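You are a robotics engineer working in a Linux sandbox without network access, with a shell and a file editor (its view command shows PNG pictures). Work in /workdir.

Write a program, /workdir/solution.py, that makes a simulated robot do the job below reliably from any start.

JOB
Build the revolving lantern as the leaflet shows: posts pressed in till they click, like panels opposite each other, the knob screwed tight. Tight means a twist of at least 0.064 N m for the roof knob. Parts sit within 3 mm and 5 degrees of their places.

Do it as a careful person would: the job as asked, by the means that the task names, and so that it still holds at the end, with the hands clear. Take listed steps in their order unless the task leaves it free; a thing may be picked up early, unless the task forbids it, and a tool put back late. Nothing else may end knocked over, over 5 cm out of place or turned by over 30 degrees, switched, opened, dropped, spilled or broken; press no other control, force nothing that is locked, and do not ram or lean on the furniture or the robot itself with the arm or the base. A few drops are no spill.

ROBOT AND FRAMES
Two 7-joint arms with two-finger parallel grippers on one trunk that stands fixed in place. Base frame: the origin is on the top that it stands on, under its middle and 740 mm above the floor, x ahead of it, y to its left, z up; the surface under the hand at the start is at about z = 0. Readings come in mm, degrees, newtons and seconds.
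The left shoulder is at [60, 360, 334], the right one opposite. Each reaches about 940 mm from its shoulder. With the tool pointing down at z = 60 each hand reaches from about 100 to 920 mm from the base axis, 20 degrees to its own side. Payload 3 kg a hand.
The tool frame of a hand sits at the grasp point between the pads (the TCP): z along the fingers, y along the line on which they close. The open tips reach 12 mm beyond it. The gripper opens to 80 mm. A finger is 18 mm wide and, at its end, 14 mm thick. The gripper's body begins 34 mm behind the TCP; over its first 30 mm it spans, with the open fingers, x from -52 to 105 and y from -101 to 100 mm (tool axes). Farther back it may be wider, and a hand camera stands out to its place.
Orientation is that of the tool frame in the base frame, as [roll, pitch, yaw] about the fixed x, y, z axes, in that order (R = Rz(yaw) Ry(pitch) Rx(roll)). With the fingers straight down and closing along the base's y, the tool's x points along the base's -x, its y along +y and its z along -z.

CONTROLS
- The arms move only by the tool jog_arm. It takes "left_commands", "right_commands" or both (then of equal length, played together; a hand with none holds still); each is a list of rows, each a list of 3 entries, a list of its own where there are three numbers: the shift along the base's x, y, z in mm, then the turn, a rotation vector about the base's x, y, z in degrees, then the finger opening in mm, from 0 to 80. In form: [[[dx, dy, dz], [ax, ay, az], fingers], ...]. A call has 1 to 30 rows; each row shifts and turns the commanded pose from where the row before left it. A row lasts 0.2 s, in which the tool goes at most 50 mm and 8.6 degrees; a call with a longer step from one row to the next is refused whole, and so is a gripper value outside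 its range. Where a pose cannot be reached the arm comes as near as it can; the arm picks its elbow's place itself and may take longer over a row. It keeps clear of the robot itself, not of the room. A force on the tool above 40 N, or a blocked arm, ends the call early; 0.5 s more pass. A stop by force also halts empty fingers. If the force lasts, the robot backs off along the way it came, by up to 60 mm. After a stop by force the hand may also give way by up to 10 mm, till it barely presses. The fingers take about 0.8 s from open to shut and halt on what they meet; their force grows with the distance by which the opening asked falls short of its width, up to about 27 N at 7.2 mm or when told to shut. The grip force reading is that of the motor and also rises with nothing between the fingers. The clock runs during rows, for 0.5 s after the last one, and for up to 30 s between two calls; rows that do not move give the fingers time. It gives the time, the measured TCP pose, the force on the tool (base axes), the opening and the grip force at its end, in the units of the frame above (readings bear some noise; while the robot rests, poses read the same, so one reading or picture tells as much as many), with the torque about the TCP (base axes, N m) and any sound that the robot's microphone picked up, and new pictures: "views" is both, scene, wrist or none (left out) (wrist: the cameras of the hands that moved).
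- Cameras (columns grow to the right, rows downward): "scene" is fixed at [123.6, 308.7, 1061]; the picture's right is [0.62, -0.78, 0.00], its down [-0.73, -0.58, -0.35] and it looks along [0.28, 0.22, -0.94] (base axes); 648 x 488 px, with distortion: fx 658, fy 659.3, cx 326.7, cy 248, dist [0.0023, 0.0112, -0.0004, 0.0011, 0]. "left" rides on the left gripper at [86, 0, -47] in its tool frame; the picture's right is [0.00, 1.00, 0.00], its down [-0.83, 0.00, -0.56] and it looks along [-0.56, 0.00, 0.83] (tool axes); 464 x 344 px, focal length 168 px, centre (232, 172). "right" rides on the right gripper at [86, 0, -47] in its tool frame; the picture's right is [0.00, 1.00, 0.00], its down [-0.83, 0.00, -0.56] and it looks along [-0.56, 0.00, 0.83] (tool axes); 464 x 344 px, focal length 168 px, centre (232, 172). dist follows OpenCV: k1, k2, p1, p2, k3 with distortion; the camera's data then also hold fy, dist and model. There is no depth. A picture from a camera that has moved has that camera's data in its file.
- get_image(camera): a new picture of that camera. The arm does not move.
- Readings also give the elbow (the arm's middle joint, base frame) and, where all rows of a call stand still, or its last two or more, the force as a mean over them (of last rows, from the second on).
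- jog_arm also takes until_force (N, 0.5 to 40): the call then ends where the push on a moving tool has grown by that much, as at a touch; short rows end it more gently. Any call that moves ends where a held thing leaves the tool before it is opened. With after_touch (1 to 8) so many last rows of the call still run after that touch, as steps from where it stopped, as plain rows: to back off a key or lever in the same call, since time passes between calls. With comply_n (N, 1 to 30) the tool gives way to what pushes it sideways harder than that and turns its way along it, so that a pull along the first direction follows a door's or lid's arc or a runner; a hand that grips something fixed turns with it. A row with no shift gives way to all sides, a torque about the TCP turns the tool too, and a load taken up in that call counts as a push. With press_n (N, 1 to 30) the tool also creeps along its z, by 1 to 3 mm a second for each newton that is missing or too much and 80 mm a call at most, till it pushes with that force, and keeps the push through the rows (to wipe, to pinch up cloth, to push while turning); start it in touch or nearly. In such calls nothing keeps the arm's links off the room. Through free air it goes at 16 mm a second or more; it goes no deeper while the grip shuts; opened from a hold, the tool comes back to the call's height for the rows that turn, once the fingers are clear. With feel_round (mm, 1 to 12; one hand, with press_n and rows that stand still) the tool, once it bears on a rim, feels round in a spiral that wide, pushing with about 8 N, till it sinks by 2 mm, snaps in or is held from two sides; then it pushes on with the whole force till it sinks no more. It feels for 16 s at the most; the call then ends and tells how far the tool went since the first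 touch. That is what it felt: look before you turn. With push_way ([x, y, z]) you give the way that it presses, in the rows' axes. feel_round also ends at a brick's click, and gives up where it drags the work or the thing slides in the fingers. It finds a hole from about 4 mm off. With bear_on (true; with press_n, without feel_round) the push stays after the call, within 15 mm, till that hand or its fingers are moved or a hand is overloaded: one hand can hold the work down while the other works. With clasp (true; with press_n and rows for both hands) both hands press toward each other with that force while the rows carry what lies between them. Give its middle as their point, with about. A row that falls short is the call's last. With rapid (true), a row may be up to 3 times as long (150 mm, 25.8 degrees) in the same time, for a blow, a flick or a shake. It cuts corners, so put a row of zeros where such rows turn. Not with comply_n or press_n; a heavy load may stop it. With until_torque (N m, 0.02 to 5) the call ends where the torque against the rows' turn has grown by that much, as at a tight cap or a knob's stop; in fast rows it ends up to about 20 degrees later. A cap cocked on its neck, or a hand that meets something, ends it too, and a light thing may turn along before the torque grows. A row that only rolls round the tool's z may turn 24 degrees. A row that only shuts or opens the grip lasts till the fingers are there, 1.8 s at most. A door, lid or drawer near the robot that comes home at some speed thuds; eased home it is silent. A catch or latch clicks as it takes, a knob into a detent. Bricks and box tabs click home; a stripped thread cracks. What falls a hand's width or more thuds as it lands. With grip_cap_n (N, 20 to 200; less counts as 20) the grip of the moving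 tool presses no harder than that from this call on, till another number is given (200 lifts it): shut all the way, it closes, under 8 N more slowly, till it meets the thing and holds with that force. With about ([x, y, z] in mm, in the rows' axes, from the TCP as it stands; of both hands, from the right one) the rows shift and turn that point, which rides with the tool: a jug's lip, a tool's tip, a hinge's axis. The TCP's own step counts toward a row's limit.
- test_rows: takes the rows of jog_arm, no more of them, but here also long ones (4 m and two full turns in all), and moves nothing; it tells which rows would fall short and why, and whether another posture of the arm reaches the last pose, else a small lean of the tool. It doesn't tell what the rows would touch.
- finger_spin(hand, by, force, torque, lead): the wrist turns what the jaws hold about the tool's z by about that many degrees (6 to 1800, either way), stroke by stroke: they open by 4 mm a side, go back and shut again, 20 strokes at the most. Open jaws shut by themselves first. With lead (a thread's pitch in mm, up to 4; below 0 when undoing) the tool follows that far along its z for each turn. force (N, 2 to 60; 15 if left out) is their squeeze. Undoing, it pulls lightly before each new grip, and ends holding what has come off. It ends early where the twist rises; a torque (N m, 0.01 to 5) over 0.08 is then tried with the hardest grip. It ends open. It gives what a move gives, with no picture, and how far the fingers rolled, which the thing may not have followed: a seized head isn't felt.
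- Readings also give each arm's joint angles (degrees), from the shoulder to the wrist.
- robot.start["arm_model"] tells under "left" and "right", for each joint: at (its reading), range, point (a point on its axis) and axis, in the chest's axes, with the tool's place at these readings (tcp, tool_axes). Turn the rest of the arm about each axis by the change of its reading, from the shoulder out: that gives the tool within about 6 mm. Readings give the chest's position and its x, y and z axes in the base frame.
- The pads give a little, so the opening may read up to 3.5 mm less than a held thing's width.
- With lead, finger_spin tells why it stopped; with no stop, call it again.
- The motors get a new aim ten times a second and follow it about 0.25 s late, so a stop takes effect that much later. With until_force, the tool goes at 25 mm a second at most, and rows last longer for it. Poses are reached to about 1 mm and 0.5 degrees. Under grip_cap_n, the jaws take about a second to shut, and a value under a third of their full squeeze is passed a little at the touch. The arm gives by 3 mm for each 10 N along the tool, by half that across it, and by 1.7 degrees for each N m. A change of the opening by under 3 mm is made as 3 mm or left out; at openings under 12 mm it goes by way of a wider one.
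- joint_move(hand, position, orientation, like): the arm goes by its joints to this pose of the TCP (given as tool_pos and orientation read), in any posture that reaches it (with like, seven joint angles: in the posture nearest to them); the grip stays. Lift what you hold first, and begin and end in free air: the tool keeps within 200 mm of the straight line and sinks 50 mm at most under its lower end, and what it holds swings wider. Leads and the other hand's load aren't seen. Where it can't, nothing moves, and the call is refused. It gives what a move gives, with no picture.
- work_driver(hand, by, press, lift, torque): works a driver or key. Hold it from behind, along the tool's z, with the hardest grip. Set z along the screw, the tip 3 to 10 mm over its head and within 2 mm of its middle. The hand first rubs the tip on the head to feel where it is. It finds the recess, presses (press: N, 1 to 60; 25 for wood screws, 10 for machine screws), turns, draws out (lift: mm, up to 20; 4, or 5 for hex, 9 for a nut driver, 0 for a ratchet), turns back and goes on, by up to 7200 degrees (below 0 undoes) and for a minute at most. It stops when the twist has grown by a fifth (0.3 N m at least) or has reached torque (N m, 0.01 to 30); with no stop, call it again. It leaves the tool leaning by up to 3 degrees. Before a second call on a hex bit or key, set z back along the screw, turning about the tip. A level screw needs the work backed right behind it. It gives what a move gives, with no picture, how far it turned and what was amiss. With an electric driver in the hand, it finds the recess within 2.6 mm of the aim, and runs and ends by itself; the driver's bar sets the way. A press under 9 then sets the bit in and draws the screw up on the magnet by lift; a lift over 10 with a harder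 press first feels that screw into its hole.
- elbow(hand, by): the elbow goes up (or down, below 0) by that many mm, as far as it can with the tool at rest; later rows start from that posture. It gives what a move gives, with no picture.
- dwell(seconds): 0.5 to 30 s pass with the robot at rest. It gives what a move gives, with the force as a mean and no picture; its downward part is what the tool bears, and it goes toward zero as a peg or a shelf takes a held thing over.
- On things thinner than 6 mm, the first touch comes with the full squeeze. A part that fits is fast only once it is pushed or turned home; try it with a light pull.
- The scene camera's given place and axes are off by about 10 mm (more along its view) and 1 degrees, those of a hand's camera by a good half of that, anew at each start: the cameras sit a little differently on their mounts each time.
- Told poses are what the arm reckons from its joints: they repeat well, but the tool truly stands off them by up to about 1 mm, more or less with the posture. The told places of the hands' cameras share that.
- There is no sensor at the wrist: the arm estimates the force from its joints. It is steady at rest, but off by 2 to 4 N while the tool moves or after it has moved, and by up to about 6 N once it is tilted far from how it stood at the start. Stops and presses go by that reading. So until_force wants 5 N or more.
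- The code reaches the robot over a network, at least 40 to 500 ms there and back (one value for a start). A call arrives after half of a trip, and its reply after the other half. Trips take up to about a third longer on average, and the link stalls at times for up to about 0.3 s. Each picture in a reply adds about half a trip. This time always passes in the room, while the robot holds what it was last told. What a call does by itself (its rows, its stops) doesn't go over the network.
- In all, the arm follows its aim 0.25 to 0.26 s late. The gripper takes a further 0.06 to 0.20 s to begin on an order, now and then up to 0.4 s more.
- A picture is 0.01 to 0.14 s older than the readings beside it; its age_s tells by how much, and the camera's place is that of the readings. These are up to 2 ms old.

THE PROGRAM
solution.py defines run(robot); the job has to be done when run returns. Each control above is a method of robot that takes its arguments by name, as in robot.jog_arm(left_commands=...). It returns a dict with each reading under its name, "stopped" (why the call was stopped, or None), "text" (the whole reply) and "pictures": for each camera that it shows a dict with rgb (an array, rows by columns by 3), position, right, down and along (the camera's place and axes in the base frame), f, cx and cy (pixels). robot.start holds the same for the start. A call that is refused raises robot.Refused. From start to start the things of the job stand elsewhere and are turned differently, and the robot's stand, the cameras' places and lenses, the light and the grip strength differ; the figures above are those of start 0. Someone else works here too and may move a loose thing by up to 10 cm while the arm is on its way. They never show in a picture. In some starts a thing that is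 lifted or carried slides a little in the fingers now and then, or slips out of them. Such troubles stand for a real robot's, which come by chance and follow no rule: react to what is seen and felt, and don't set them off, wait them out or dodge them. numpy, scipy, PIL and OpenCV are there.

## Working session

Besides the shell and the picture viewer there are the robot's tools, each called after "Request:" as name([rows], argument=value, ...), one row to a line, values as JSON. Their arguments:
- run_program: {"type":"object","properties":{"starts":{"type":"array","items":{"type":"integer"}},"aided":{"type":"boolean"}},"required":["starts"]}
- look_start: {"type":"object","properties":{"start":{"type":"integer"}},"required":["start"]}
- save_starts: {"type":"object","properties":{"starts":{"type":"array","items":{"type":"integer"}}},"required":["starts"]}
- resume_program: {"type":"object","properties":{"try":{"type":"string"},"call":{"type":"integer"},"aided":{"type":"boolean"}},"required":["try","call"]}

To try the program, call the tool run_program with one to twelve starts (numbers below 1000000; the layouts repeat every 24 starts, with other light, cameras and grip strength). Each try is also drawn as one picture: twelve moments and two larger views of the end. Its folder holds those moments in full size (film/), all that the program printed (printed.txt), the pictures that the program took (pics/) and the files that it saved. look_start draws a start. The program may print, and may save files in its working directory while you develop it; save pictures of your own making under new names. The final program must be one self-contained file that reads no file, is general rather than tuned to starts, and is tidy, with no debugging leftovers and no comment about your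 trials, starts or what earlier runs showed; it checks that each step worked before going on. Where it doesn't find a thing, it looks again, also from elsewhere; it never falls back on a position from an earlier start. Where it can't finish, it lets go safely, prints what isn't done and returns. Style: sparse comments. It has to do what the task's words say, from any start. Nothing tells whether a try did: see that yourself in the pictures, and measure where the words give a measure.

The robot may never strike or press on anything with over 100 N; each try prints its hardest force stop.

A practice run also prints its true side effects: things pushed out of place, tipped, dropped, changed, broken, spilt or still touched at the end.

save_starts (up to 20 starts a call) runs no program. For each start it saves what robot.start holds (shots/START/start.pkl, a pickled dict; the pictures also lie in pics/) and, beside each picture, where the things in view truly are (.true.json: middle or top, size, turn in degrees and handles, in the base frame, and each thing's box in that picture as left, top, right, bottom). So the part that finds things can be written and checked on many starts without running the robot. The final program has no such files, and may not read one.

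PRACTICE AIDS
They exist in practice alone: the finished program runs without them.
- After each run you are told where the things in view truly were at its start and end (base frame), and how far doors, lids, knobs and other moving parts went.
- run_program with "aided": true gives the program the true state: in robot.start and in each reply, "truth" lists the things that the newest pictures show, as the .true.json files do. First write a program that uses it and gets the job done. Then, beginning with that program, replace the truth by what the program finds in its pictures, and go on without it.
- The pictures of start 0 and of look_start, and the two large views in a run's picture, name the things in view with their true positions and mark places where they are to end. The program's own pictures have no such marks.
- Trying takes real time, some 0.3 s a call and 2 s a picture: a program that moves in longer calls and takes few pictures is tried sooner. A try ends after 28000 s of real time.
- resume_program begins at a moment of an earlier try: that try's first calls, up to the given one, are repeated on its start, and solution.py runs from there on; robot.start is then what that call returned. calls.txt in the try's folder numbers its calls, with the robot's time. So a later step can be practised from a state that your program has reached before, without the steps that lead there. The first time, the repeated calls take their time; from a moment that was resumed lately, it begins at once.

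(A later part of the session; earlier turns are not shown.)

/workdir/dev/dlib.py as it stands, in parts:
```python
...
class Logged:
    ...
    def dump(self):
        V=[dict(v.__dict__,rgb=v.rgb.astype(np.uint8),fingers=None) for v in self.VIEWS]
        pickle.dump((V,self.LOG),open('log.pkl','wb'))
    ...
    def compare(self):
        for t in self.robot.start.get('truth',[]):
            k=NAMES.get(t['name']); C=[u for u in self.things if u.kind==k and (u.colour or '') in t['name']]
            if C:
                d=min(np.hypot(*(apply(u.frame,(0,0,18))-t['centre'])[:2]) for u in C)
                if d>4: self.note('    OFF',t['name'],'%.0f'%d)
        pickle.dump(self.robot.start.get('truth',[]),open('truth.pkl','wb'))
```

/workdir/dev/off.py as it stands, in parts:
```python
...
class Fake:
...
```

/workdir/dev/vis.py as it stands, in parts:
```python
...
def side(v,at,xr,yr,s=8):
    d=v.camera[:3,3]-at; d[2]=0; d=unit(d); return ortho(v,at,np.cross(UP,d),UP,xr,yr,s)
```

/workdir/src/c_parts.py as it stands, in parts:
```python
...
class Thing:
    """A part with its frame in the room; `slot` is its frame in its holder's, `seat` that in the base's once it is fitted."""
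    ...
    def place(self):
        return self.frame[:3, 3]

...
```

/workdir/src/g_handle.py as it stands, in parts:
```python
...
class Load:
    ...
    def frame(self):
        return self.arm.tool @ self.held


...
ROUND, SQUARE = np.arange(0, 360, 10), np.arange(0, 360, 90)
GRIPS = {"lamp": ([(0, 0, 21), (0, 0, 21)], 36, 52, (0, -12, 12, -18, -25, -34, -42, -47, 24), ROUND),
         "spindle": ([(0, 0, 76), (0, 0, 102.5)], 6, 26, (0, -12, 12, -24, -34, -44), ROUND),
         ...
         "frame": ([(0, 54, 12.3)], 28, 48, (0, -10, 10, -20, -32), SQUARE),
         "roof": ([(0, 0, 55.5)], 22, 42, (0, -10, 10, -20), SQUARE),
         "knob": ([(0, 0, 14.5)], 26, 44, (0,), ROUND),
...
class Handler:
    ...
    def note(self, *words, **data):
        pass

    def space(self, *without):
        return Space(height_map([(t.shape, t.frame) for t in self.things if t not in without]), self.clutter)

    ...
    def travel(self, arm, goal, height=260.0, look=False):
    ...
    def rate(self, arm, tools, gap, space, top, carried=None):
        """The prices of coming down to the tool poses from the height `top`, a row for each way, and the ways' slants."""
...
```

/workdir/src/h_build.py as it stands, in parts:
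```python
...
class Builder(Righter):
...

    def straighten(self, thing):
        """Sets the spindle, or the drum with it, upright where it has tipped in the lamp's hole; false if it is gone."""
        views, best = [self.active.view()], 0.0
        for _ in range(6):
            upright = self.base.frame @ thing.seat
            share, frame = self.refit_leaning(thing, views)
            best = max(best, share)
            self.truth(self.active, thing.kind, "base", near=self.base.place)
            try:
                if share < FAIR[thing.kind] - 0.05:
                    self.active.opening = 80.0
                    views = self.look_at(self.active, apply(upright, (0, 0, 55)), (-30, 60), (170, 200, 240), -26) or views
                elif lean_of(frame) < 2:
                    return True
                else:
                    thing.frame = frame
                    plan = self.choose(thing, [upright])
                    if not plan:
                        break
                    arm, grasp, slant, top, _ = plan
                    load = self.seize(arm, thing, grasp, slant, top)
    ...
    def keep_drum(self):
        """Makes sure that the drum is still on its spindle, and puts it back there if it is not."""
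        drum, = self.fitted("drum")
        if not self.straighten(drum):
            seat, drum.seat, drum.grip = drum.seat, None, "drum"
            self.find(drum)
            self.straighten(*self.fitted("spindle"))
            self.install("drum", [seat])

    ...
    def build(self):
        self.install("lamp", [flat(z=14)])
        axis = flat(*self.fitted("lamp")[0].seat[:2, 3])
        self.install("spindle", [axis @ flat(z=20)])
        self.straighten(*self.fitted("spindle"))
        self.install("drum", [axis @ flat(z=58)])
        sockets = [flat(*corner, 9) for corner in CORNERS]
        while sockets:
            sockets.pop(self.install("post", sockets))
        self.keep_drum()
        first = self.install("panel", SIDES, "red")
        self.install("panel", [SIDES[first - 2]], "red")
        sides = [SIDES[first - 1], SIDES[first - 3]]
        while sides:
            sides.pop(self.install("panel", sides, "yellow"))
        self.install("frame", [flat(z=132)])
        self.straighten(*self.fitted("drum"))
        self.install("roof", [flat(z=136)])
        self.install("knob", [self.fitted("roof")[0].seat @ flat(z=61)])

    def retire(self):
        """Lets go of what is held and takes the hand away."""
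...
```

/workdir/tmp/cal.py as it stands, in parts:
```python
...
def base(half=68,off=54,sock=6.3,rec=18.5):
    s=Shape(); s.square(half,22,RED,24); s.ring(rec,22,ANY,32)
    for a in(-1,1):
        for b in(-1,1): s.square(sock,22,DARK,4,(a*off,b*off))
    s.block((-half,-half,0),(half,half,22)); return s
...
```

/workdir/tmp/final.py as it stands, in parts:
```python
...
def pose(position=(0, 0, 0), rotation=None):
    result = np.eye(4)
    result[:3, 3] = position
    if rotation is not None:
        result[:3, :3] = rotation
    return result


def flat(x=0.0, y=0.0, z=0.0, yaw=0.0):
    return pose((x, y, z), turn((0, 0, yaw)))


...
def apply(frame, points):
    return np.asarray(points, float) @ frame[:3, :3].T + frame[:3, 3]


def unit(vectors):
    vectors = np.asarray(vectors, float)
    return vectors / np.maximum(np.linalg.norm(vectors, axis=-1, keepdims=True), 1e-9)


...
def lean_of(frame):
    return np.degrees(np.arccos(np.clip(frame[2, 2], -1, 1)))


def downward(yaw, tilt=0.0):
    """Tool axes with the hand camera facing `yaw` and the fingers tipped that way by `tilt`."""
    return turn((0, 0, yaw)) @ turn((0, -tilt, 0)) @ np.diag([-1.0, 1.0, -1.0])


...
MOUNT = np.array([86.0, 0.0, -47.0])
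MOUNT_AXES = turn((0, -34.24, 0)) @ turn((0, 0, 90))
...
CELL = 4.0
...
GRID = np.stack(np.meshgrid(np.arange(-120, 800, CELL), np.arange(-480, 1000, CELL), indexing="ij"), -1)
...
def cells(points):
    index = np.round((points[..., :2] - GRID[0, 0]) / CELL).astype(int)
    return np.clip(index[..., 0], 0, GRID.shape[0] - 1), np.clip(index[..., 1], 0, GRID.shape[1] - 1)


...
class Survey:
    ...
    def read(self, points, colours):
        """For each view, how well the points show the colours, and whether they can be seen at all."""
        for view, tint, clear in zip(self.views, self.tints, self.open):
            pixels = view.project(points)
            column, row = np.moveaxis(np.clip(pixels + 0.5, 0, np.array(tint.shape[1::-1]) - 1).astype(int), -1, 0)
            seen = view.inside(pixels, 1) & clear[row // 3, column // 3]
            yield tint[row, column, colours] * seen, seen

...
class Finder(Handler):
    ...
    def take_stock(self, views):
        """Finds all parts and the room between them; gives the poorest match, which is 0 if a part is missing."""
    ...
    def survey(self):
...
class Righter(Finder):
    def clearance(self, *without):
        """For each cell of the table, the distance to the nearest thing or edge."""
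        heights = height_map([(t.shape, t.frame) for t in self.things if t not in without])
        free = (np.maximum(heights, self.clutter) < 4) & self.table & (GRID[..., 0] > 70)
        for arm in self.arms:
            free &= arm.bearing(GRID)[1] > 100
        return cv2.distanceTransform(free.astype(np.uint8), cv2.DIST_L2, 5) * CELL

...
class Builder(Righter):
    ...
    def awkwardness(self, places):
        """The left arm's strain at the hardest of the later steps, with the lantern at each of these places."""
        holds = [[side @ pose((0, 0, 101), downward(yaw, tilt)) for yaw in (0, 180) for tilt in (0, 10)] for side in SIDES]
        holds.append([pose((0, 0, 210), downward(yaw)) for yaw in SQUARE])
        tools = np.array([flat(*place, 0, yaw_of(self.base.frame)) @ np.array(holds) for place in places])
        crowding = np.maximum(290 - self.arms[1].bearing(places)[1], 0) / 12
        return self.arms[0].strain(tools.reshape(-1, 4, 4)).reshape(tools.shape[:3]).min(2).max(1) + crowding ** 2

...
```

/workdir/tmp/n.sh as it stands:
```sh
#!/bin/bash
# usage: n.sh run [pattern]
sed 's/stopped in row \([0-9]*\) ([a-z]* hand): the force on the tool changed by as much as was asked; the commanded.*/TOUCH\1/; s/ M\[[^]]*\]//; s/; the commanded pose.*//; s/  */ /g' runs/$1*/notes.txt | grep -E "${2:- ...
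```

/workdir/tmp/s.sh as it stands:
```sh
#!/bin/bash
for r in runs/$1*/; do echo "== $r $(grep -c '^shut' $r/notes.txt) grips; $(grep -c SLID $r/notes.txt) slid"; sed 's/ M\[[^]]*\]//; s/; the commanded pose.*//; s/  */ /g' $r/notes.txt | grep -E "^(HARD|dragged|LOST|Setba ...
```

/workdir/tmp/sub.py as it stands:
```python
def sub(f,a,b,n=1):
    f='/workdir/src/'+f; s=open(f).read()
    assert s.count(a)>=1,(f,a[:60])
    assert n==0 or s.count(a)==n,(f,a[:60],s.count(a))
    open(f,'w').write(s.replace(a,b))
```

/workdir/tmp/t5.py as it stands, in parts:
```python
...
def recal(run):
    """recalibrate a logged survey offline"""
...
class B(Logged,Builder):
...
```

```bash
cd /workdir; tmp/n.sh 048_start0 "." 190 | grep -v -E "^(posture| no)" | grep -B12 -A6 "^HARD"; sed 's/  */ /g' runs/048_start0/notes.txt | grep -A2 "^HARD" | cut -c1-400; tmp/n.sh 048_start0 "." 150 | grep -v -E "^(posture| no)" | grep -B12 -A14 "^dragged"; for s in 13 18 20 21 22 23 8; do tmp/n.sh 048_start$s "^(DONE|doubts|HARD)" 100 | tr '\n' ' '; tmp/n.sh 048_start$s "picture drum" | tail -1; done
```

```text
 err lamp [-1.2 0.3 2.3] tilt 0 0.8
#8 lantern [-0.1 0.39 0.01 0. 0. -0.01] 0.99
#9 held lamp 0.65 1.29 1.42
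 err lamp [-0.7 0.7 2.1] tilt 1 0.3
#10 lantern [ 0.08 -0.48 0.31 0.03 -0.01 0.01] 0.99
off [-0.41 -0.14 -1.08] [-0.2 0.16 0.28]
#11 held lamp 0.69 1.35 1.39
 err lamp [0.1 0.3 1.4] tilt 1 0.3
#12 lantern [ 0.1 -0.12 0.2 0.03 -0.01 0. ] 1.00
off [0.18 0.51 0.06] [-0.27 0.13 -0.21]
in 15.43 l t219 [347.6 283.7 37.3] F[-0.1 -0.3 0.1] gap 35.2/27 TOUCH6
press l t222 [348. 283.7 37.3] F[-1. 0.6 8.2] gap 35.2/27 
HARD jog_arm t224 left [348. 284. 37.] ['stopped in row 2 (left hand): the force on the tool passed its limit at 71 N (the readings are from after the stop)
 truth lantern base [344.0, 285.0, 11.0] -150.00 0 [0.0, 22.0]
 truth round lamp [345.0, 285.0, 26.0] -150.00 0 [14.0, 38.0]
#13 lantern [-0.13 0.35 0.46 0. 0. -0.06] 0.99
#14 refit lamp [ 1.57 -0.44 0.24 -0. -0. -0. ] 1.00
seat lamp 1.00 [0.17 1.62 0.24] [ 0. 0. -0.]
== left 3.28 tilt 24 yaw -26 [0. 0.] 
HARD jog_arm t224 left [348. 284. 37.] ['stopped in row 2 (left hand): the force on the tool passed its limit at 71 N (the readings are from after the stop); the commanded pose is now the mea']
 truth lantern base [344.0, 285.0, 11.0] -150.00 0 [0.0, 22.0]
 truth round lamp [345.0, 285.0, 26.0] -150.00 0 [14.0, 38.0]
#38 held post 0.83 1.53 1.54
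 err post [-0.8 -1.4 0.3] tilt 0 0.6
#39 lantern [ 3.23 -1.59 0.02 -0. -0. 0.1 ] 0.96
#40 held post 0.85 1.54 1.53
 err post [-0.5 -0.9 0.2] tilt 1 0.3
#41 lantern [-0.51 0.2 -0.25 -0.01 -0.01 -0.05] 0.95
off [-0.33 0.23 -0.07] [ 0.15 0.3 -0.43]
#42 held post 0.88 1.66 1.67
 err post [-0.6 -0.6 -0.3] tilt 1 0.3
#43 lantern [-0.25 0.1 -0.21 -0.01 -0.01 0.15] 0.86
off [ 0.18 0.29 -0.62] [ 0.17 -0.23 -0.1 ]
in 11.67 l t400 [419.8 264.7 119.8] F[ 0.2 -0.3 -1.1] gap 18.0/27 
dragged [420. 276.] l t404 [493.2 256.6 119.9] F[-3.8 1.2 -0.8] gap 18.0/27 heard: thud
#44 lantern [-0.55 -1.99 0.14 0. 0. 1.09] 0.44
#45 lantern [ 1.02 -3.75 -0. 0. 0. 3.94] 0.40
press l t412 [493.5 257. 144.5] F[-2.2 2.2 14.5] gap 10.1/1 heard: snap
 truth lantern base [414.0, 274.0, 11.0] -148.00 0 [0.0, 22.0]
 truth picture drum [430.0, 325.0, 51.0] 31.00 180 [22.0, 80.0]
 truth grooved post [488.0, 257.0, 78.0] 122.00 0 [9.0, 146.0]
#46 lantern [-3.15 -3.24 0.16 -0.06 -0.07 1.25] 0.79
#47 refit post [ 0.79 -0.15 -0.05 -0.13 -0.56 0.34] 0.92
seat post 0.92 [-0.59 0.54 -0.05] [0.41 0.4 0.34]
== left 1.31 tilt 0 yaw -176 [0. 0.] 
#48 refit post [ 0.45 1.66 -0.23 0.27 0.07 0.39] 0.86
#49 refit post [ 0.01 -0.09 -0.17 0.08 0.13 0.03] 0.88
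down [-0.27 0.12 -0.5 ] l t438 [208.3 670.5 114.1] F[ 0.3 1.6 -1. ] gap 36.1/0 
shut l t439 [208.3 670.5 114.1] F[ 0.4 1.5 -1. ] gap 18.0/27 
DONE doubts []  truth picture drum [182.0, -108.0, 87.0] 123.00 0 [58.0, 116.0]
DONE doubts []  truth picture drum [221.0, -90.0, 87.0] -4.00 0 [58.0, 116.0]
DONE doubts []  truth picture drum [373.0, -134.0, 87.0] 175.00 0 [58.0, 116.0]
DONE doubts []  truth picture drum [185.0, -119.0, 87.0] 120.00 0 [58.0, 116.0]
DONE doubts []  truth picture drum [236.0, -137.0, 87.0] -34.00 0 [58.0, 116.0]
DONE doubts []  truth picture drum [208.0, -104.0, 87.0] -71.00 0 [58.0, 116.0]
DONE doubts []  truth picture drum [331.0, 71.0, 87.0] 175.00 0 [58.0, 116.0]
```

```bash
cd /workdir; grep -n -E " 2(1[6-9]|2[0-7])\.[0-9] s" runs/048_start0/calls.txt; tmp/n.sh 048_start0 "^(==|down|shut)" 150 | head -5; grep -h "^HARD" runs/04[68]*/notes.txt | cut -c1-140; for r in runs/04[68]*/; do tmp/n.sh $(basename $r) "^(in|press) " 100 | head -2 | tr '\n' ' ' | cut -c1-170; echo; done | head -20
```

```text
86:86 217.0 s jog_arm
87:87 219.3 s jog_arm
88:88 221.8 s jog_arm
89:89 223.0 s jog_arm
90:90 224.2 s jog_arm
91:91 226.6 s jog_arm
== left 1.91 tilt 18 yaw -100 [0. 0.] 
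down [-0.41 -0.43 0.4 ] l t200 [317. 813.7 23.1] F[ 0.2 -0.1 -0.4] gap 51.9/0 
shut l t202 [317. 813.7 23.2] F[ 0.3 -0.1 -0.4] gap 35.2/26 
== left 0.22 tilt 18 yaw 161 [0. 0.] 
== left 3.28 tilt 24 yaw -26 [0. 0.] 
HARD jog_arm t220 left [347. 284.  38.] ['stopped in row 5 (left hand): the force on the tool passed its limit at 40 N (the readings are fro
HARD jog_arm t892 left [440. 380.  56.] ['stopped in row 2 (left hand): the force on the tool passed its limit at 40 N (the readings are fro
HARD jog_arm t2334 left [665. 625.  14.] ['the left forearm leant on something, up to 15 N']
HARD jog_arm t830 left [590. 447. 291.] ['stopped in row 3 (left hand): the force on the tool passed its limit at 44 N (the readings are fro
HARD jog_arm t987 left [590. 447. 291.] ['stopped in row 3 (left hand): the force on the tool passed its limit at 44 N (the readings are fro
HARD jog_arm t1015 left [590. 446. 292.] ['stopped in row 3 (left hand): the force on the tool passed its limit at 48 N (the readings are fr
HARD jog_arm t1043 left [591. 447. 289.] ['stopped in row 3 (left hand): the force on the tool passed its limit at 53 N (the readings are fr
HARD jog_arm t1070 left [589. 447. 292.] ['stopped in row 3 (left hand): the force on the tool passed its limit at 41 N (the readings are fr
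HARD jog_arm t1098 left [590. 448. 290.] ['stopped in row 3 (left hand): the force on the tool passed its limit at 46 N (the readings are fr
HARD jog_arm t418 left [225. -31. 144.] ['stopped in row 2 (left hand): the force on the tool passed its limit at 40 N (the readings are fro
HARD jog_arm t224 left [348. 284.  37.] ['stopped in row 2 (left hand): the force on the tool passed its limit at 71 N (the readings are fro
in 15.79 l t220 [347.4 283.5 37.7] F[ 0.2 -0.6 0.8] gap 35.2/27 stopped in row 5 (left hand): the fo press l t223 [347.7 283.4 37.7] F[-0.7 -1. 7.1] gap 35.2/27  

in 15.21 l t216 [239.8 -64.6 37.9] F[-2.3 1.3 -0.7] gap 34.5/26 TOUCH5 press l t218 [239.9 -65.1 37.9] F[-1.9 3.7 8.3] gap 34.5/26  

in 19.68 l t224 [222.1 -37.5 43.6] F[ 0.3 0.2 -1.8] gap 35.3/23 TOUCH5 in 16.04 l t233 [220.2 -38.8 38.5] F[0.9 0.7 0.2] gap 35.3/23 TOUCH5 

in 15.24 l t201 [221.1 204.4 37.7] F[1.8 0.5 0.3] gap 33.5/22 TOUCH5 press l t204 [220.8 204.6 37.8] F[1.1 0.5 4.4] gap 33.3/23  

in 16.45 l t234 [266.5 179.8 38.4] F[ 0.7 0.9 -0.8] gap 34.0/40 TOUCH5 press l t236 [266.5 179.8 38.3] F[-0.6 2.1 6.5] gap 33.6/40  

in 14.89 l t218 [ 203.1 -168.3 37.9] F[-0.9 -0.2 0.1] gap 34.8/37 TOUCH5 in 20.09 r t282 [ 201. -163.3 124.5] F[ 0.9 -0.3 2.1] gap 3.1/37 TOUCH6 

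in 22.72 r t211 [ 212. -100.9 45.3] F[-0.4 0.1 0.8] gap 32.9/36 TOUCH3 in 22.31 r t217 [ 211.3 -100.1 44.9] F[ 0.5 0.9 -0.7] gap 32.9/36 TOUCH4 

in 15.77 l t230 [210.4 -17.7 37.8] F[-0.4 0.4 3. ] gap 32.9/26 TOUCH5 press l t233 [210.4 -18. 37.8] F[-0.7 1.5 6.1] gap 32.9/26  

in 19.11 l t231 [185.1 46.7 37.8] F[ 0.9 -1.1 4. ] gap 35.0/25 TOUCH4 in 16.77 l t238 [184.6 45.7 36. ] F[ 0.7 -0.5 1.1] gap 35.0/25 TOUCH5 

in 16.08 l t386 [292.2 103.3 37.5] F[-1.1 -0.4 -1.2] gap 35.2/35 TOUCH5 press l t388 [292.3 103.2 37.5] F[-1.6 1. 4.9] gap 35.2/35  
```

```bash
cd /workdir; grep -H "^dragged" runs/*/notes.txt | sed 's/ M\[[^]]*\]//; s/  */ /g; s/runs.//; s/.notes.txt//' | cut -c1-140; grep -A16 "^def roof_shape" src/c_parts.py; cat > tmp/t22.py <<'E'
import sys; sys.argv=sys.argv[:1]+sys.argv[1:]
exec(open('/workdir/tmp/t5.py').read().split("if __name__")[0])
for run in sys.argv[1:]:
    n=int(run.split('start')[1]); d=B(Fake(n%24)); d.things=[Thing('base',flat())]; d.take_stock(recal(run)); place=d.base.place[:2]; out=[]
    for gone in (('lamp',),('lamp','drum')):
        free=d.clearance(d.base,*[t for t in d.things if t.kind in gone])
        tall = np.minimum(cv2.distanceTransform((d.clutter < 90).astype(np.uint8), cv2.DIST_L2, 5), 45) * CELL
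        spots = GRID[::3, ::3][free[::3, ::3] > 104]
        way = place + np.linspace(0.25, 1, 8)[:, None, None] * (spots - place)
        spots = np.vstack([place, spots[free[cells(way)].min(0) > min(102, free[cells(place)] - 3)]])
        spots = spots[np.argsort(np.linalg.norm(spots - place, axis=1))[:200]]; A=d.awkwardness(spots)
        price = 8 * A + 0.1 * np.linalg.norm(spots - place, axis=1) - 0.4 * tall[cells(spots)]; k=price.argmin()
        out.append('%s awk %.1f (%d spots)'%(spots[k].round(),A[k],len(spots)))
    print(run,place.round(),'awk %.1f'%A[0],out)
E
python3 tmp/t22.py 048_start0 046_start7 048_start8 040_start12 046_start14 046_start15 044_start19 048_start22
```

```text
014_start12:dragged [420. 208.] l t299 [444.3 136.8 122.3] F[-2.5 1.3 -0.6] gap 18.2/33 
017_start14:dragged [404. 176.] l t265 [479.7 175.1 117.1] F[ 0.6 0.5 -3.6] gap 18.0/23 
018_start14:dragged [404. 176.] l t305 [479.4 176.4 118.4] F[ 0.9 0.3 -2.1] gap 18.0/23 
026_start31:dragged [228. -24.] r t489 [248. 50.3 116.2] F[-2.3 0.7 0.9] gap 18.0/24 
028_start24:dragged [420. 276.] l t377 [494.3 256.8 117.1] F[-0.4 0.1 -4.4] gap 17.9/34 
028_start31:dragged [228. -24.] r t468 [248.2 51.1 122.1] F[0.1 0.7 0.4] gap 18.0/24 
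028_start36:dragged [408. 180.] l t442 [434. 108.5 123.2] F[-1.2 -0.9 -3.4] gap 17.9/25 
032_start24:dragged [420. 276.] l t376 [494.2 257. 117.1] F[-1.9 0. -3.3] gap 17.9/34 
037_start24:dragged [420. 276.] l t386 [494. 257.7 117.6] F[-1.4 0.3 -2.8] gap 17.9/34 
040_start12:dragged [420. 204.] l t356 [444.5 131.1 117.4] F[-1.5 0.6 -2.8] gap 18.2/32 
044_start14:dragged [396. 180.] l t345 [471.1 178.7 119.9] F[-1.9 1.4 1.2] gap 18.0/23 
044_start19:dragged [396. 180.] l t346 [462.8 144.1 119.8] F[-0.1 2. -1. ] gap 18.0/27 
044_start8:dragged [408. 144.] l t390 [466.7 95.9 121.3] F[-2.7 -1. -1.4] gap 18.0/35 
046_start0:dragged [420. 276.] l t403 [493.8 257.2 119. ] F[-1.1 0.7 -0.7] gap 18.0/27 
046_start14:dragged [396. 180.] l t398 [471.6 178. 119.7] F[-2.4 1.6 1.6] gap 18.0/23 
046_start15:dragged [408. 216.] l t404 [483.6 218.9 120. ] F[-1.3 -0.2 -0.6] gap 18.0/41 
046_start7:dragged [228. -24.] l t474 [302.5 -44.4 119.3] F[-0.6 1.7 2. ] gap 18.2/25 
048_start0:dragged [420. 276.] l t404 [493.2 256.6 119.9] F[-3.8 1.2 -0.8] gap 18.0/27 heard: thud
048_start22:dragged [ 240. -132.] l t446 [191. -74. 120.1] F[-0.4 0.6 1.5] gap 18.0/37 
048_start8:dragged [336. 72.] l t552 [393.3 23.1 118.6] F[-2.3 1. -2.3] gap 18.0/35 
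def roof_shape():
    shape = Shape()
    shape.square(66, 17, ANY, 20)
    shape.square(66, 13, GREEN, 10)
    shape.block((-66, -66, 13), (66, 66, 17))
    shape.block((-39, -39, 0), (39, 39, 13))
    shape.cone(66, 17, 40, 24, count=0, sides=4)
    shape.cone(40, 24, 9, 43, count=0, sides=4)
    shape.cone(10.9, 44, 10.9, 61, ANY, 4)
    shape.ring(10.9, 61, ANY, 20)
    shape.cone(2.8, 61, 2.8, 71, BRASS, 3)
    shape.ring(2.1, 72, ANY, 8)
    return shape


def knob_shape():
    shape = Shape()
048_start0 [344. 285.] awk 27.9 ['[360. 264.] awk 6.1 (114 spots)', '[432. 264.] awk 0.8 (162 spots)']
046_start7 [181.  46.] awk 6.4 ['[228. -24.] awk 0.2 (71 spots)', '[228. -24.] awk 0.2 (121 spots)']
048_start8 [294. 106.] awk 3.3 ['[324.  96.] awk 1.1 (119 spots)', '[408. 144.] awk 0.2 (200 spots)']
040_start12 [250. 197.] awk 34.9 ['[324. 180.] awk 7.2 (73 spots)', '[420. 216.] awk 1.0 (133 spots)']
046_start14 [216. 210.] awk 44.4 ['[300. 180.] awk 28.1 (77 spots)', '[396. 180.] awk 0.8 (118 spots)']
046_start15 [261. 184.] awk 32.3 ['[276. 156.] awk 29.1 (45 spots)', '[408. 216.] awk 0.9 (103 spots)']
044_start19 [231. 200.] awk 32.9 ['[312. 168.] awk 5.7 (53 spots)', '[396. 180.] awk 0.9 (93 spots)']
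048_start22 [ 199. -163.] awk 17.5 ['[ 240. -132.] awk 0.0 (82 spots)', '[ 240. -132.] awk 0.0 (106 spots)']
```

```bash
cd /workdir; grep -n -E " (39[6-9]|40[0-9])\.[0-9] s" runs/048_start0/calls.txt; cat > solution.py <<'E'
import numpy as np
def show(r,tag):
    T={t['name']:t for t in r.get('truth',[])}
    print(tag,r['clock'],r['left_tool_pos'],r['left_wrist_force'],r['left_finger_gap'],[l for l in r['text'].split('\n') if 'heard' in l or 'stopped' in l],
      [(n[-6:],T[n]['centre'],T[n]['tilt']) for n in ('lantern base','picture drum') if n in T],[(t['centre'],t['tilt']) for t in r.get('truth',[]) if t['name']=='grooved post' and t['centre'][1]<400])
def run(robot):
    d=np.array([73.4,-8.1,0])
    for k in range(40):
        s=1 if k%2==0 else -1
        rows=[[(s*d/10).tolist(),[0,0,0],0]]*10+[[[0,0,0],[0,0,0],0]]
        r=robot.jog_arm(left_commands=rows,until_force=16,**({'views':'wrist'} if k<4 or k%10==9 else {}))
        if k<4 or k%10==9 or 'heard' in r['text']: show(r,k)
        if 'thud' in r['text']:
            show(robot.get_image(camera='left')|r,'x'); break
E
```

```text
188:188 396.0 s jog_arm
189:189 397.9 s jog_arm
190:190 400.1 s jog_arm
191:191 404.4 s jog_arm
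192:192 405.9 s jog_arm
193:193 407.1 s jog_arm
194:194 408.2 s jog_arm
195:195 409.7 s jog_arm
```

Request:
resume_program(try="048_start0", call=190, aided=true)

```text
start 0: the program ran to its end; ended at 554 s after 40 calls; force stops 1, the hardest at 71 N; side effects: lt post0 is still touched; picture: runs/049_start0/film.png
truly, at the start (base frame, mm): lantern base middle [344.0, 285.0, 11.0], turned -150.0 degrees; red lantern panel middle [450.0, 713.0, 59.0], turned -71.0 degrees; yellow lantern panel middle [526.0, 739.0, 59.0], turned -71.0 degrees; red lantern panel middle [488.0, 726.0, 59.0], turned -71.0 degrees; yellow lantern panel middle [564.0, 752.0, 59.0], turned -71.0 degrees; round lamp middle [315.0, 811.0, 12.0], turned -50.0 degrees; brass spindle middle [162.0, 666.0, 56.0], turned -85.0 degrees; picture drum middle [491.0, 307.0, 29.0], turned 103.0 degrees; top frame middle [219.0, 514.0, 6.0], turned 68.0 degrees; lantern roof middle [443.0, 513.0, 36.0], turned -94.0 degrees; grooved post middle [342.0, 680.0, 75.0], turned -85.0 degrees; grooved post middle [297.0, 677.0, 75.0], turned -85.0 degrees; grooved post middle [252.0, 673.0, 75.0], turned -85.0 degrees; grooved post middle [207.0, 669.0, 75.0], turned -85.0 degrees; roof knob middle [259.0, 748.0, 13.0], turned 168.0 degrees; feed guide middle [421.0, 55.0, 46.0], turned -90.0 degrees
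truly, at the end (base frame, mm): lantern base middle [342.0, 281.0, 11.0], turned -149.0 degrees; red lantern panel middle [450.0, 713.0, 59.0], turned -71.0 degrees; yellow lantern panel middle [526.0, 739.0, 59.0], turned -71.0 degrees; red lantern panel middle [488.0, 726.0, 59.0], turned -71.0 degrees; yellow lantern panel middle [564.0, 752.0, 59.0], turned -71.0 degrees; round lamp middle [343.0, 281.0, 26.0], turned -149.0 degrees; brass spindle middle [344.0, 284.0, 72.0], turned 111.0 degrees; picture drum middle [344.0, 286.0, 87.0], turned -85.0 degrees; top frame middle [219.0, 514.0, 6.0], turned 68.0 degrees; lantern roof middle [443.0, 513.0, 36.0], turned -94.0 degrees; grooved post middle [419.0, 264.0, 83.0], turned 121.0 degrees; grooved post middle [297.0, 677.0, 75.0], turned -85.0 degrees; grooved post middle [252.0, 673.0, 75.0], turned -85.0 degrees; grooved post middle [207.0, 669.0, 75.0], turned -85.0 degrees; roof knob middle [259.0, 748.0, 13.0], turned 168.0 degrees; juice strainer middle [390.0, 150.0, 13.0], turned -90.0 degrees
0 403.9 [492.2, 256.6, 119.7] [-3.3, 0.7, -1.0] 18.0 [] [('n base', [413.0, 274.0, 11.0], 0), ('e drum', [416.0, 272.0, 87.0], 4)] [([491.0, 257.0, 80.0], 3)]
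1 407.9 [420.5, 264.6, 120.6] [2.3, 0.7, -1.3] 18.0 [] [('n base', [351.0, 286.0, 11.0], 0), ('e drum', [355.0, 285.0, 87.0], 4)] [([422.0, 266.0, 81.0], 2)]
2 411.8 [492.7, 256.7, 119.9] [-2.3, 1.2, -1.4] 18.0 [] [('n base', [414.0, 275.0, 11.0], 0), ('e drum', [418.0, 274.0, 87.0], 4)] [([491.0, 258.0, 81.0], 3)]
3 415.7 [420.4, 264.0, 120.3] [3.7, 0.7, -0.8] 18.0 [] [('n base', [351.0, 286.0, 11.0], 0), ('e drum', [355.0, 285.0, 87.0], 4)] [([422.0, 266.0, 81.0], 2)]
9 438.7 [420.5, 264.5, 120.8] [2.8, -1.3, -0.7] 18.0 [] [('n base', [346.0, 283.0, 11.0], 0), ('e drum', [351.0, 282.0, 87.0], 4)] [([421.0, 265.0, 82.0], 1)]
19 477.0 [420.6, 264.4, 120.4] [2.2, -0.2, 0.7] 18.0 [] [('n base', [343.0, 282.0, 11.0], 0), ('e drum', [348.0, 284.0, 87.0], 4)] [([419.0, 264.0, 82.0], 3)]
29 515.5 [420.8, 264.1, 120.6] [1.9, -0.3, -0.8] 18.0 [] [('n base', [343.0, 281.0, 11.0], 0), ('e drum', [348.0, 284.0, 87.0], 5)] [([419.0, 264.0, 83.0], 3)]
39 553.9 [420.3, 264.8, 120.2] [2.3, 0.9, -0.3] 18.0 [] [('n base', [342.0, 281.0, 11.0], 0), ('e drum', [344.0, 286.0, 87.0], 5)] [([419.0, 264.0, 83.0], 3)]
```

```bash
cd /workdir; cat runs/049*/printed.txt | cut -c1-260
```

```text
0 403.9 [492.2, 256.6, 119.7] [-3.3, 0.7, -1.0] 18.0 [] [('n base', [413.0, 274.0, 11.0], 0), ('e drum', [416.0, 272.0, 87.0], 4)] [([491.0, 257.0, 80.0], 3)]
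1 407.9 [420.5, 264.6, 120.6] [2.3, 0.7, -1.3] 18.0 [] [('n base', [351.0, 286.0, 11.0], 0), ('e drum', [355.0, 285.0, 87.0], 4)] [([422.0, 266.0, 81.0], 2)]
2 411.8 [492.7, 256.7, 119.9] [-2.3, 1.2, -1.4] 18.0 [] [('n base', [414.0, 275.0, 11.0], 0), ('e drum', [418.0, 274.0, 87.0], 4)] [([491.0, 258.0, 81.0], 3)]
3 415.7 [420.4, 264.0, 120.3] [3.7, 0.7, -0.8] 18.0 [] [('n base', [351.0, 286.0, 11.0], 0), ('e drum', [355.0, 285.0, 87.0], 4)] [([422.0, 266.0, 81.0], 2)]
9 438.7 [420.5, 264.5, 120.8] [2.8, -1.3, -0.7] 18.0 [] [('n base', [346.0, 283.0, 11.0], 0), ('e drum', [351.0, 282.0, 87.0], 4)] [([421.0, 265.0, 82.0], 1)]
19 477.0 [420.6, 264.4, 120.4] [2.2, -0.2, 0.7] 18.0 [] [('n base', [343.0, 282.0, 11.0], 0), ('e drum', [348.0, 284.0, 87.0], 4)] [([419.0, 264.0, 82.0], 3)]
29 515.5 [420.8, 264.1, 120.6] [1.9, -0.3, -0.8] 18.0 [] [('n base', [343.0, 281.0, 11.0], 0), ('e drum', [348.0, 284.0, 87.0], 5)] [([419.0, 264.0, 83.0], 3)]
39 553.9 [420.3, 264.8, 120.2] [2.3, 0.9, -0.3] 18.0 [] [('n base', [342.0, 281.0, 11.0], 0), ('e drum', [344.0, 286.0, 87.0], 5)] [([419.0, 264.0, 83.0], 3)]
```

```bash
cd /workdir; python3 - <<'E'
exec(open('/workdir/tmp/sub.py').read())
sub('g_handle.py','[(0, 0, 21), (0, 0, 21)]','[(0, 0, 22.5), (0, 0, 22.5)]')
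sub('g_handle.py','(0, 0, 55.5)','(0, 0, 56.7)')
sub('h_build.py','''    def straighten(self, thing):
        """Sets the spindle, or the drum with it, upright where it has tipped in the lamp's hole; false if it is gone."""''','''    def straighten(self, thing, allowed=2):
        """Sets the spindle, or the drum with it, upright where it has tipped in the lamp's hole; false if it is gone."""''')
sub('h_build.py','elif lean_of(frame) < 2:','elif lean_of(frame) < allowed:')
sub('h_build.py','if not self.straighten(drum):','if not self.straighten(drum, 9):')
sub('h_build.py','''            sockets.pop(self.install("post", sockets))
        self.keep_drum()
''','''            sockets.pop(self.install("post", sockets))
            self.keep_drum()
''')
E
cat > dev/e16.py <<'E'
class Dev(Logged,Builder):
    skipped=None
    def install(self,kind,seats,colour=None):
        if colour=='yellow' and len(seats)==2:
            far=[apply(self.base.frame@s,(0,0,0))[:2] for s in seats]
            k=int(np.argmin([min(np.linalg.norm(f-a.shoulder[:2]) for a in self.arms[:1]) for f in far])); self.skipped=seats[k]; return k
        r=super().install(kind,seats,colour)
        if kind in('roof','knob'): self.peek(kind)
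        return r
    def peek(self,tag):
        arm=self.active; side=self.base.frame@self.skipped; out=unit((side[:3,3]-self.base.place)*(1,1,0)); arm.opening=80.
        az=np.degrees(np.arctan2(-out[1],-out[0])); S=self.space()
        T=[pose(apply(self.base.frame,(0,0,90))-downward(az+o,t)@(d*MOUNT_AXES[:,2]+MOUNT),downward(az+o,t)) for o in (180,160,200,0,20,-20) for t in (0,12,24,-45,-60) for d in (230,280,340)]
        T=[t for t in T if (t@pose(MOUNT))[:3,3]@out-self.base.place@out>110]
        P=self.rate(arm,T,80,S,300)[0][0] if T else []
        for k in np.argsort(P)[:12]:
            if P[k]<20 and self.way(arm,T[k],300):
                self.travel(arm,T[k],300,look=True)
                D=[(t['centre'],t['tilt']) for t in arm.reading.get('truth',[]) if t['name'] in('picture drum','lantern base')]
                self.note('PEEK',tag,D)
                if len(D)>1: return
        self.note('PEEK none')
def run(robot):
    d=Dev(robot)
    try: d.survey(); d.compare(); d.build(); d.note('DONE')
    except Exception: d.note('EXC',traceback.format_exc()[-900:])
    try: d.retire()
    except Exception: d.note('EXC',traceback.format_exc()[-900:])
    d.note('doubts',d.doubts); d.dump()
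E
./mk e16
```

```text
(no output)
```

Request:
run_program(starts=[1,2,3,7,9,15], aided=true)

```text
start 1: the program ran to its end; ended at 1181 s after 517 calls; force stops 0; side effects: none; picture: runs/050_start1/film.png
truly, at the start (base frame, mm): lantern base middle [326.0, -86.0, 11.0], turned -101.0 degrees; red lantern panel middle [421.0, 395.0, 59.0], turned -94.0 degrees; yellow lantern panel middle [501.0, 390.0, 59.0], turned -94.0 degrees; red lantern panel middle [461.0, 392.0, 59.0], turned -94.0 degrees; yellow lantern panel middle [541.0, 387.0, 59.0], turned -94.0 degrees; round lamp middle [300.0, 362.0, 12.0], turned 163.0 degrees; brass spindle middle [261.0, 274.0, 56.0], turned -89.0 degrees; picture drum middle [493.0, -48.0, 29.0], turned 36.0 degrees; top frame middle [139.0, 59.0, 6.0], turned 178.0 degrees; lantern roof middle [447.0, 99.0, 36.0], turned -101.0 degrees; grooved post middle [441.0, 275.0, 75.0], turned -89.0 degrees; grooved post middle [396.0, 275.0, 75.0], turned -89.0 degrees; grooved post middle [351.0, 275.0, 75.0], turned -89.0 degrees; grooved post middle [306.0, 274.0, 75.0], turned -89.0 degrees; roof knob middle [325.0, 189.0, 13.0], turned -175.0 degrees; lantern leaflet middle [651.0, 8.0, 133.0], turned -88.0 degrees
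truly, at the end (base frame, mm): lantern base middle [325.0, -86.0, 11.0], turned -102.0 degrees; red lantern panel middle [273.0, -75.0, 76.0], turned -102.0 degrees; yellow lantern panel middle [501.0, 390.0, 59.0], turned -93.0 degrees; red lantern panel middle [378.0, -97.0, 76.0], turned -102.0 degrees; yellow lantern panel middle [315.0, -139.0, 76.0], turned 168.0 degrees; round lamp middle [325.0, -85.0, 26.0], turned -45.0 degrees; brass spindle middle [325.0, -85.0, 72.0], turned 119.0 degrees; picture drum middle [326.0, -85.0, 87.0], turned 34.0 degrees; top frame middle [325.0, -85.0, 138.0], turned 78.0 degrees; lantern roof middle [325.0, -85.0, 172.0], turned -102.0 degrees; grooved post middle [389.0, -44.0, 78.0], turned 78.0 degrees; grooved post middle [367.0, -150.0, 78.0], turned 168.0 degrees; grooved post middle [262.0, -128.0, 78.0], turned -102.0 degrees; grooved post middle [283.0, -22.0, 78.0], turned -102.0 degrees; roof knob middle [325.0, -85.0, 215.0], turned 41.0 degrees

start 2: the program ran to its end; ended at 1387 s after 648 calls; force stops 0; side effects: none; picture: runs/050_start2/film.png
truly, at the start (base frame, mm): lantern base middle [240.0, -70.0, 11.0], turned 135.0 degrees; red lantern panel middle [403.0, 442.0, 59.0], turned -102.0 degrees; yellow lantern panel middle [481.0, 425.0, 59.0], turned -102.0 degrees; red lantern panel middle [442.0, 433.0, 59.0], turned -102.0 degrees; yellow lantern panel middle [521.0, 417.0, 59.0], turned -102.0 degrees; round lamp middle [260.0, 417.0, 12.0], turned -75.0 degrees; brass spindle middle [249.0, 337.0, 56.0], turned -90.0 degrees; picture drum middle [462.0, -105.0, 29.0], turned 117.0 degrees; top frame middle [141.0, 154.0, 6.0], turned -96.0 degrees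; lantern roof middle [430.0, 135.0, 36.0], turned -87.0 degrees; grooved post middle [429.0, 336.0, 75.0], turned -90.0 degrees; grooved post middle [384.0, 336.0, 75.0], turned -90.0 degrees; grooved post middle [339.0, 336.0, 75.0], turned -90.0 degrees; grooved post middle [294.0, 337.0, 75.0], turned -90.0 degrees; roof knob middle [486.0, 250.0, 13.0], turned -43.0 degrees; lantern leaflet middle [635.0, 135.0, 133.0], turned -90.0 degrees
truly, at the end (base frame, mm): lantern base middle [241.0, -70.0, 11.0], turned 135.0 degrees; red lantern panel middle [202.0, -33.0, 76.0], turned -135.0 degrees; yellow lantern panel middle [482.0, 425.0, 59.0], turned -102.0 degrees; round lamp middle [241.0, -71.0, 26.0], turned 69.0 degrees; top frame middle [241.0, -70.0, 138.0], turned -46.0 degrees; lantern roof middle [241.0, -70.0, 172.0], turned 135.0 degrees; grooved post middle [164.0, -70.0, 78.0], turned -135.0 degrees; grooved post middle [241.0, 6.0, 78.0], turned 135.0 degrees; grooved post middle [317.0, -70.0, 78.0], turned 135.0 degrees; roof knob middle [241.0, -70.0, 215.0], turned -169.0 degrees

start 3: the program ran to its end; ended at 1130 s after 648 calls; force stops 0; side effects: none; picture: runs/050_start3/film.png
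truly, at the start (base frame, mm): lantern base middle [241.0, -12.0, 11.0], turned -99.0 degrees; red lantern panel middle [375.0, 475.0, 59.0], turned -82.0 degrees; yellow lantern panel middle [454.0, 486.0, 59.0], turned -82.0 degrees; red lantern panel middle [415.0, 480.0, 59.0], turned -82.0 degrees; yellow lantern panel middle [494.0, 492.0, 59.0], turned -82.0 degrees; round lamp middle [162.0, 435.0, 12.0], turned -45.0 degrees; brass spindle middle [238.0, 353.0, 56.0], turned -89.0 degrees; picture drum middle [413.0, 24.0, 29.0], turned 158.0 degrees; top frame middle [210.0, 216.0, 6.0], turned 0.0 degrees; lantern roof middle [386.0, 194.0, 36.0], turned 174.0 degrees; grooved post middle [418.0, 357.0, 75.0], turned -89.0 degrees; grooved post middle [373.0, 356.0, 75.0], turned -89.0 degrees; grooved post middle [328.0, 355.0, 75.0], turned -89.0 degrees; grooved post middle [283.0, 354.0, 75.0], turned -89.0 degrees; roof knob middle [319.0, 421.0, 13.0], turned -117.0 degrees; lantern leaflet middle [629.0, 195.0, 133.0], turned -94.0 degrees
truly, at the end (base frame, mm): lantern base middle [241.0, -13.0, 11.0], turned -100.0 degrees; red lantern panel middle [232.0, -66.0, 76.0], turned 170.0 degrees; yellow lantern panel middle [454.0, 486.0, 59.0], turned -82.0 degrees; red lantern panel middle [250.0, 40.0, 76.0], turned -10.0 degrees; yellow lantern panel middle [295.0, -22.0, 76.0], turned -100.0 degrees; brass spindle middle [242.0, -14.0, 72.0], turned -104.0 degrees; picture drum middle [242.0, -13.0, 87.0], turned 169.0 degrees; top frame middle [241.0, -13.0, 138.0], turned 79.0 degrees; lantern roof middle [241.0, -13.0, 172.0], turned 170.0 degrees; grooved post middle [304.0, 31.0, 78.0], turned -100.0 degrees; grooved post middle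 [285.0, -75.0, 78.0], turned 170.0 degrees; grooved post middle [179.0, -56.0, 78.0], turned -100.0 degrees; grooved post middle [198.0, 50.0, 78.0], turned -100.0 degrees; roof knob middle [241.0, -13.0, 215.0], turned 73.0 degrees

start 7: the program ran to its end; ended at 1519 s after 897 calls; force stops 0; side effects: none; picture: runs/050_start7/film.png
truly, at the start (base frame, mm): lantern base middle [182.0, 47.0, 11.0], turned -151.0 degrees; red lantern panel middle [346.0, 468.0, 59.0], turned -73.0 degrees; yellow lantern panel middle [422.0, 492.0, 59.0], turned -73.0 degrees; red lantern panel middle [384.0, 480.0, 59.0], turned -73.0 degrees; yellow lantern panel middle [461.0, 503.0, 59.0], turned -73.0 degrees; round lamp middle [523.0, 404.0, 12.0], turned 99.0 degrees; brass spindle middle [240.0, 360.0, 56.0], turned -90.0 degrees; picture drum middle [380.0, -59.0, 29.0], turned -116.0 degrees; top frame middle [256.0, 245.0, 6.0], turned -93.0 degrees; lantern roof middle [423.0, 164.0, 36.0], turned 79.0 degrees; grooved post middle [420.0, 360.0, 75.0], turned -90.0 degrees; grooved post middle [375.0, 360.0, 75.0], turned -90.0 degrees; grooved post middle [330.0, 360.0, 75.0], turned -90.0 degrees; grooved post middle [285.0, 360.0, 75.0], turned -90.0 degrees; roof knob middle [161.0, 427.0, 13.0], turned 155.0 degrees; lantern leaflet middle [631.0, 136.0, 133.0], turned -93.0 degrees
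truly, at the end (base frame, mm): lantern base middle [228.0, -20.0, 11.0], turned -154.0 degrees; red lantern panel middle [252.0, -68.0, 76.0], turned -154.0 degrees; yellow lantern panel middle [421.0, 495.0, 59.0], turned -69.0 degrees; yellow lantern panel middle [179.0, -43.0, 76.0], turned -64.0 degrees; round lamp middle [228.0, -21.0, 26.0], turned -23.0 degrees; picture drum middle [228.0, -21.0, 87.0], turned -91.0 degrees; top frame middle [228.0, -20.0, 138.0], turned 115.0 degrees; lantern roof middle [228.0, -20.0, 172.0], turned -154.0 degrees; grooved post middle [203.0, -92.0, 78.0], turned 116.0 degrees; grooved post middle [253.0, 52.0, 78.0], turned -154.0 degrees; roof knob middle [228.0, -20.0, 215.0], turned -43.0 degrees

start 9: the program ran to its end; ended at 1201 s after 552 calls; force stops 0; side effects: none; picture: runs/050_start9/film.png
truly, at the start (base frame, mm): lantern base middle [198.0, -58.0, 11.0], turned 99.0 degrees; red lantern panel middle [353.0, 376.0, 59.0], turned -87.0 degrees; yellow lantern panel middle [433.0, 379.0, 59.0], turned -87.0 degrees; red lantern panel middle [393.0, 378.0, 59.0], turned -87.0 degrees; yellow lantern panel middle [473.0, 381.0, 59.0], turned -87.0 degrees; round lamp middle [606.0, 338.0, 12.0], turned 20.0 degrees; brass spindle middle [320.0, 250.0, 56.0], turned -85.0 degrees; picture drum middle [387.0, -91.0, 29.0], turned 6.0 degrees; top frame middle [143.0, 132.0, 6.0], turned -14.0 degrees; lantern roof middle [411.0, 89.0, 36.0], turned 166.0 degrees; grooved post middle [499.0, 267.0, 75.0], turned -85.0 degrees; grooved post middle [454.0, 263.0, 75.0], turned -85.0 degrees; grooved post middle [409.0, 258.0, 75.0], turned -85.0 degrees; grooved post middle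 [365.0, 254.0, 75.0], turned -85.0 degrees; roof knob middle [213.0, 393.0, 13.0], turned 41.0 degrees; lantern leaflet middle [647.0, 54.0, 133.0], turned -88.0 degrees
truly, at the end (base frame, mm): lantern base middle [198.0, -59.0, 11.0], turned 99.0 degrees; yellow lantern panel middle [433.0, 379.0, 59.0], turned -88.0 degrees; top frame middle [198.0, -59.0, 138.0], turned -82.0 degrees; lantern roof middle [198.0, -59.0, 172.0], turned 100.0 degrees; grooved post middle [154.0, -121.0, 78.0], turned 99.0 degrees; grooved post middle [136.0, -14.0, 78.0], turned -81.0 degrees; roof knob middle [198.0, -59.0, 215.0], turned -24.0 degrees

start 15: the program ran to its end; ended at 1380 s after 672 calls; force stops 0; side effects: none; picture: runs/050_start15/film.png
truly, at the start (base frame, mm): lantern base middle [261.0, 185.0, 11.0], turned -43.0 degrees; red lantern panel middle [352.0, 675.0, 59.0], turned -90.0 degrees; yellow lantern panel middle [432.0, 675.0, 59.0], turned -90.0 degrees; red lantern panel middle [392.0, 675.0, 59.0], turned -90.0 degrees; yellow lantern panel middle [472.0, 675.0, 59.0], turned -90.0 degrees; round lamp middle [549.0, 682.0, 12.0], turned 122.0 degrees; brass spindle middle [213.0, 554.0, 56.0], turned -87.0 degrees; picture drum middle [417.0, 193.0, 29.0], turned 48.0 degrees; top frame middle [244.0, 396.0, 6.0], turned 12.0 degrees; lantern roof middle [420.0, 395.0, 36.0], turned 81.0 degrees; grooved post middle [392.0, 562.0, 75.0], turned -87.0 degrees; grooved post middle [347.0, 560.0, 75.0], turned -87.0 degrees; grooved post middle [302.0, 558.0, 75.0], turned -87.0 degrees; grooved post middle [258.0, 556.0, 75.0], turned -87.0 degrees; roof knob middle [184.0, 617.0, 13.0], turned 11.0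 degrees; feed guide middle [421.0, -45.0, 46.0], turned -90.0 degrees
truly, at the end (base frame, mm): lantern base middle [402.0, 214.0, 11.0], turned -43.0 degrees; yellow lantern panel middle [432.0, 674.0, 59.0], turned -88.0 degrees; red lantern panel middle [364.0, 251.0, 76.0], turned -133.0 degrees; top frame middle [403.0, 214.0, 138.0], turned -133.0 degrees; lantern roof middle [403.0, 214.0, 172.0], turned 49.0 degrees; grooved post middle [399.0, 291.0, 78.0], turned -132.0 degrees; grooved post middle [326.0, 211.0, 78.0], turned -132.0 degrees; grooved post middle [406.0, 138.0, 78.0], turned 138.0 degrees; roof knob middle [403.0, 214.0, 215.0], turned 150.0 degrees
```

```bash
cd /workdir; tmp/s.sh 050 130 | grep -v -E "^(knob|found)" | awk '/^==/{n=0} n++<9'; for r in runs/050*/; do echo $r; tmp/n.sh $(basename $r) "PEEK|picture drum" 150 | tail -3; done
```

```text
== runs/050_start1/ 15 grips; 2 slid
MISS knob 10.33
MISS knob 10.30
MISS knob 10.18
DONE
doubts []
== runs/050_start15/ 20 grips; 1 slid
dragged [408. 216.] l t397 [483.2 218.8 120.5] F[-0.5 -1.1 -0.6] gap 18.0/41 
LOST roof l t820 [420.6 395.1 219.9] F[ 0.8 -0.5 -1.8] gap 0.0/32 heard: thud | stopped in row 6 (left hand): the held thing left 
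Setback: the roof is not in the fingers
LOST knob l t1031 [198.6 724.3 40.2] F[-0.9 -0.2 8.2] gap 0.0/32 
Setback: the knob is not in the fingers
LOST knob l t1124 [410.2 435.7 41.1] F[-0.3 -0.2 -0.9] gap 13.6/42 stopped in row 5 (left hand): the held thing left the tool
Setback: the knob is not in the fingers
DONE
== runs/050_start2/ 17 grips; 0 slid
short r t1032 [268.1 165.9 200.8] F[-0.4 0.4 2. ] gap 45.1/0 right hand out of reach, approached as far as the arm can: row 1 (row
Setback: the right hand could not get to [267. 165. 190.]
Setback: the knob could not be reached: the knob is not where it was
DONE
doubts []
== runs/050_start3/ 15 grips; 1 slid
DONE
doubts []
== runs/050_start7/ 16 grips; 1 slid
Setback: the lamp could not be reached: the lamp is not where it was
dragged [228. -24.] l t505 [302.4 -43.7 119.5] F[-1.2 1.6 1.2] gap 18.2/25 
DONE
doubts []
== runs/050_start9/ 14 grips; 1 slid
DONE
doubts []
runs/050_start1/
PEEK roof [([403.0, 215.0, 11.0], 0), ([403.0, 215.0, 87.0], 0)]
 truth picture drum [398.0, 213.0, 87.0] 95.00 4 [56.0, 118.0]
PEEK knob [([402.0, 214.0, 11.0], 0), ([398.0, 213.0, 87.0], 4)]
runs/050_start15/
PEEK roof [([403.0, 215.0, 11.0], 0), ([403.0, 215.0, 87.0], 0)]
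 truth picture drum [398.0, 213.0, 87.0] 95.00 4 [56.0, 118.0]
PEEK knob [([402.0, 214.0, 11.0], 0), ([398.0, 213.0, 87.0], 4)]
runs/050_start2/
PEEK roof [([241.0, -70.0, 11.0], 0), ([242.0, -71.0, 87.0], 0)]
 truth picture drum [242.0, -70.0, 87.0] -77.00 0 [58.0, 116.0]
PEEK knob [([241.0, -70.0, 11.0], 0), ([242.0, -70.0, 87.0], 0)]
runs/050_start3/
PEEK roof [([242.0, -11.0, 11.0], 0), ([242.0, -12.0, 87.0], 0)]
 truth picture drum [242.0, -13.0, 87.0] 169.00 0 [58.0, 116.0]
PEEK knob [([241.0, -13.0, 11.0], 0), ([242.0, -13.0, 87.0], 0)]
runs/050_start7/
PEEK roof [([228.0, -20.0, 11.0], 0), ([228.0, -21.0, 87.0], 0)]
 truth picture drum [228.0, -21.0, 87.0] -91.00 0 [58.0, 116.0]
PEEK knob [([228.0, -20.0, 11.0], 0), ([228.0, -21.0, 87.0], 0)]
runs/050_start9/
PEEK roof [([198.0, -59.0, 11.0], 0), ([199.0, -61.0, 87.0], 0)]
 truth picture drum [199.0, -61.0, 87.0] 155.00 0 [58.0, 116.0]
PEEK knob [([198.0, -59.0, 11.0], 0), ([199.0, -61.0, 87.0], 0)]
```

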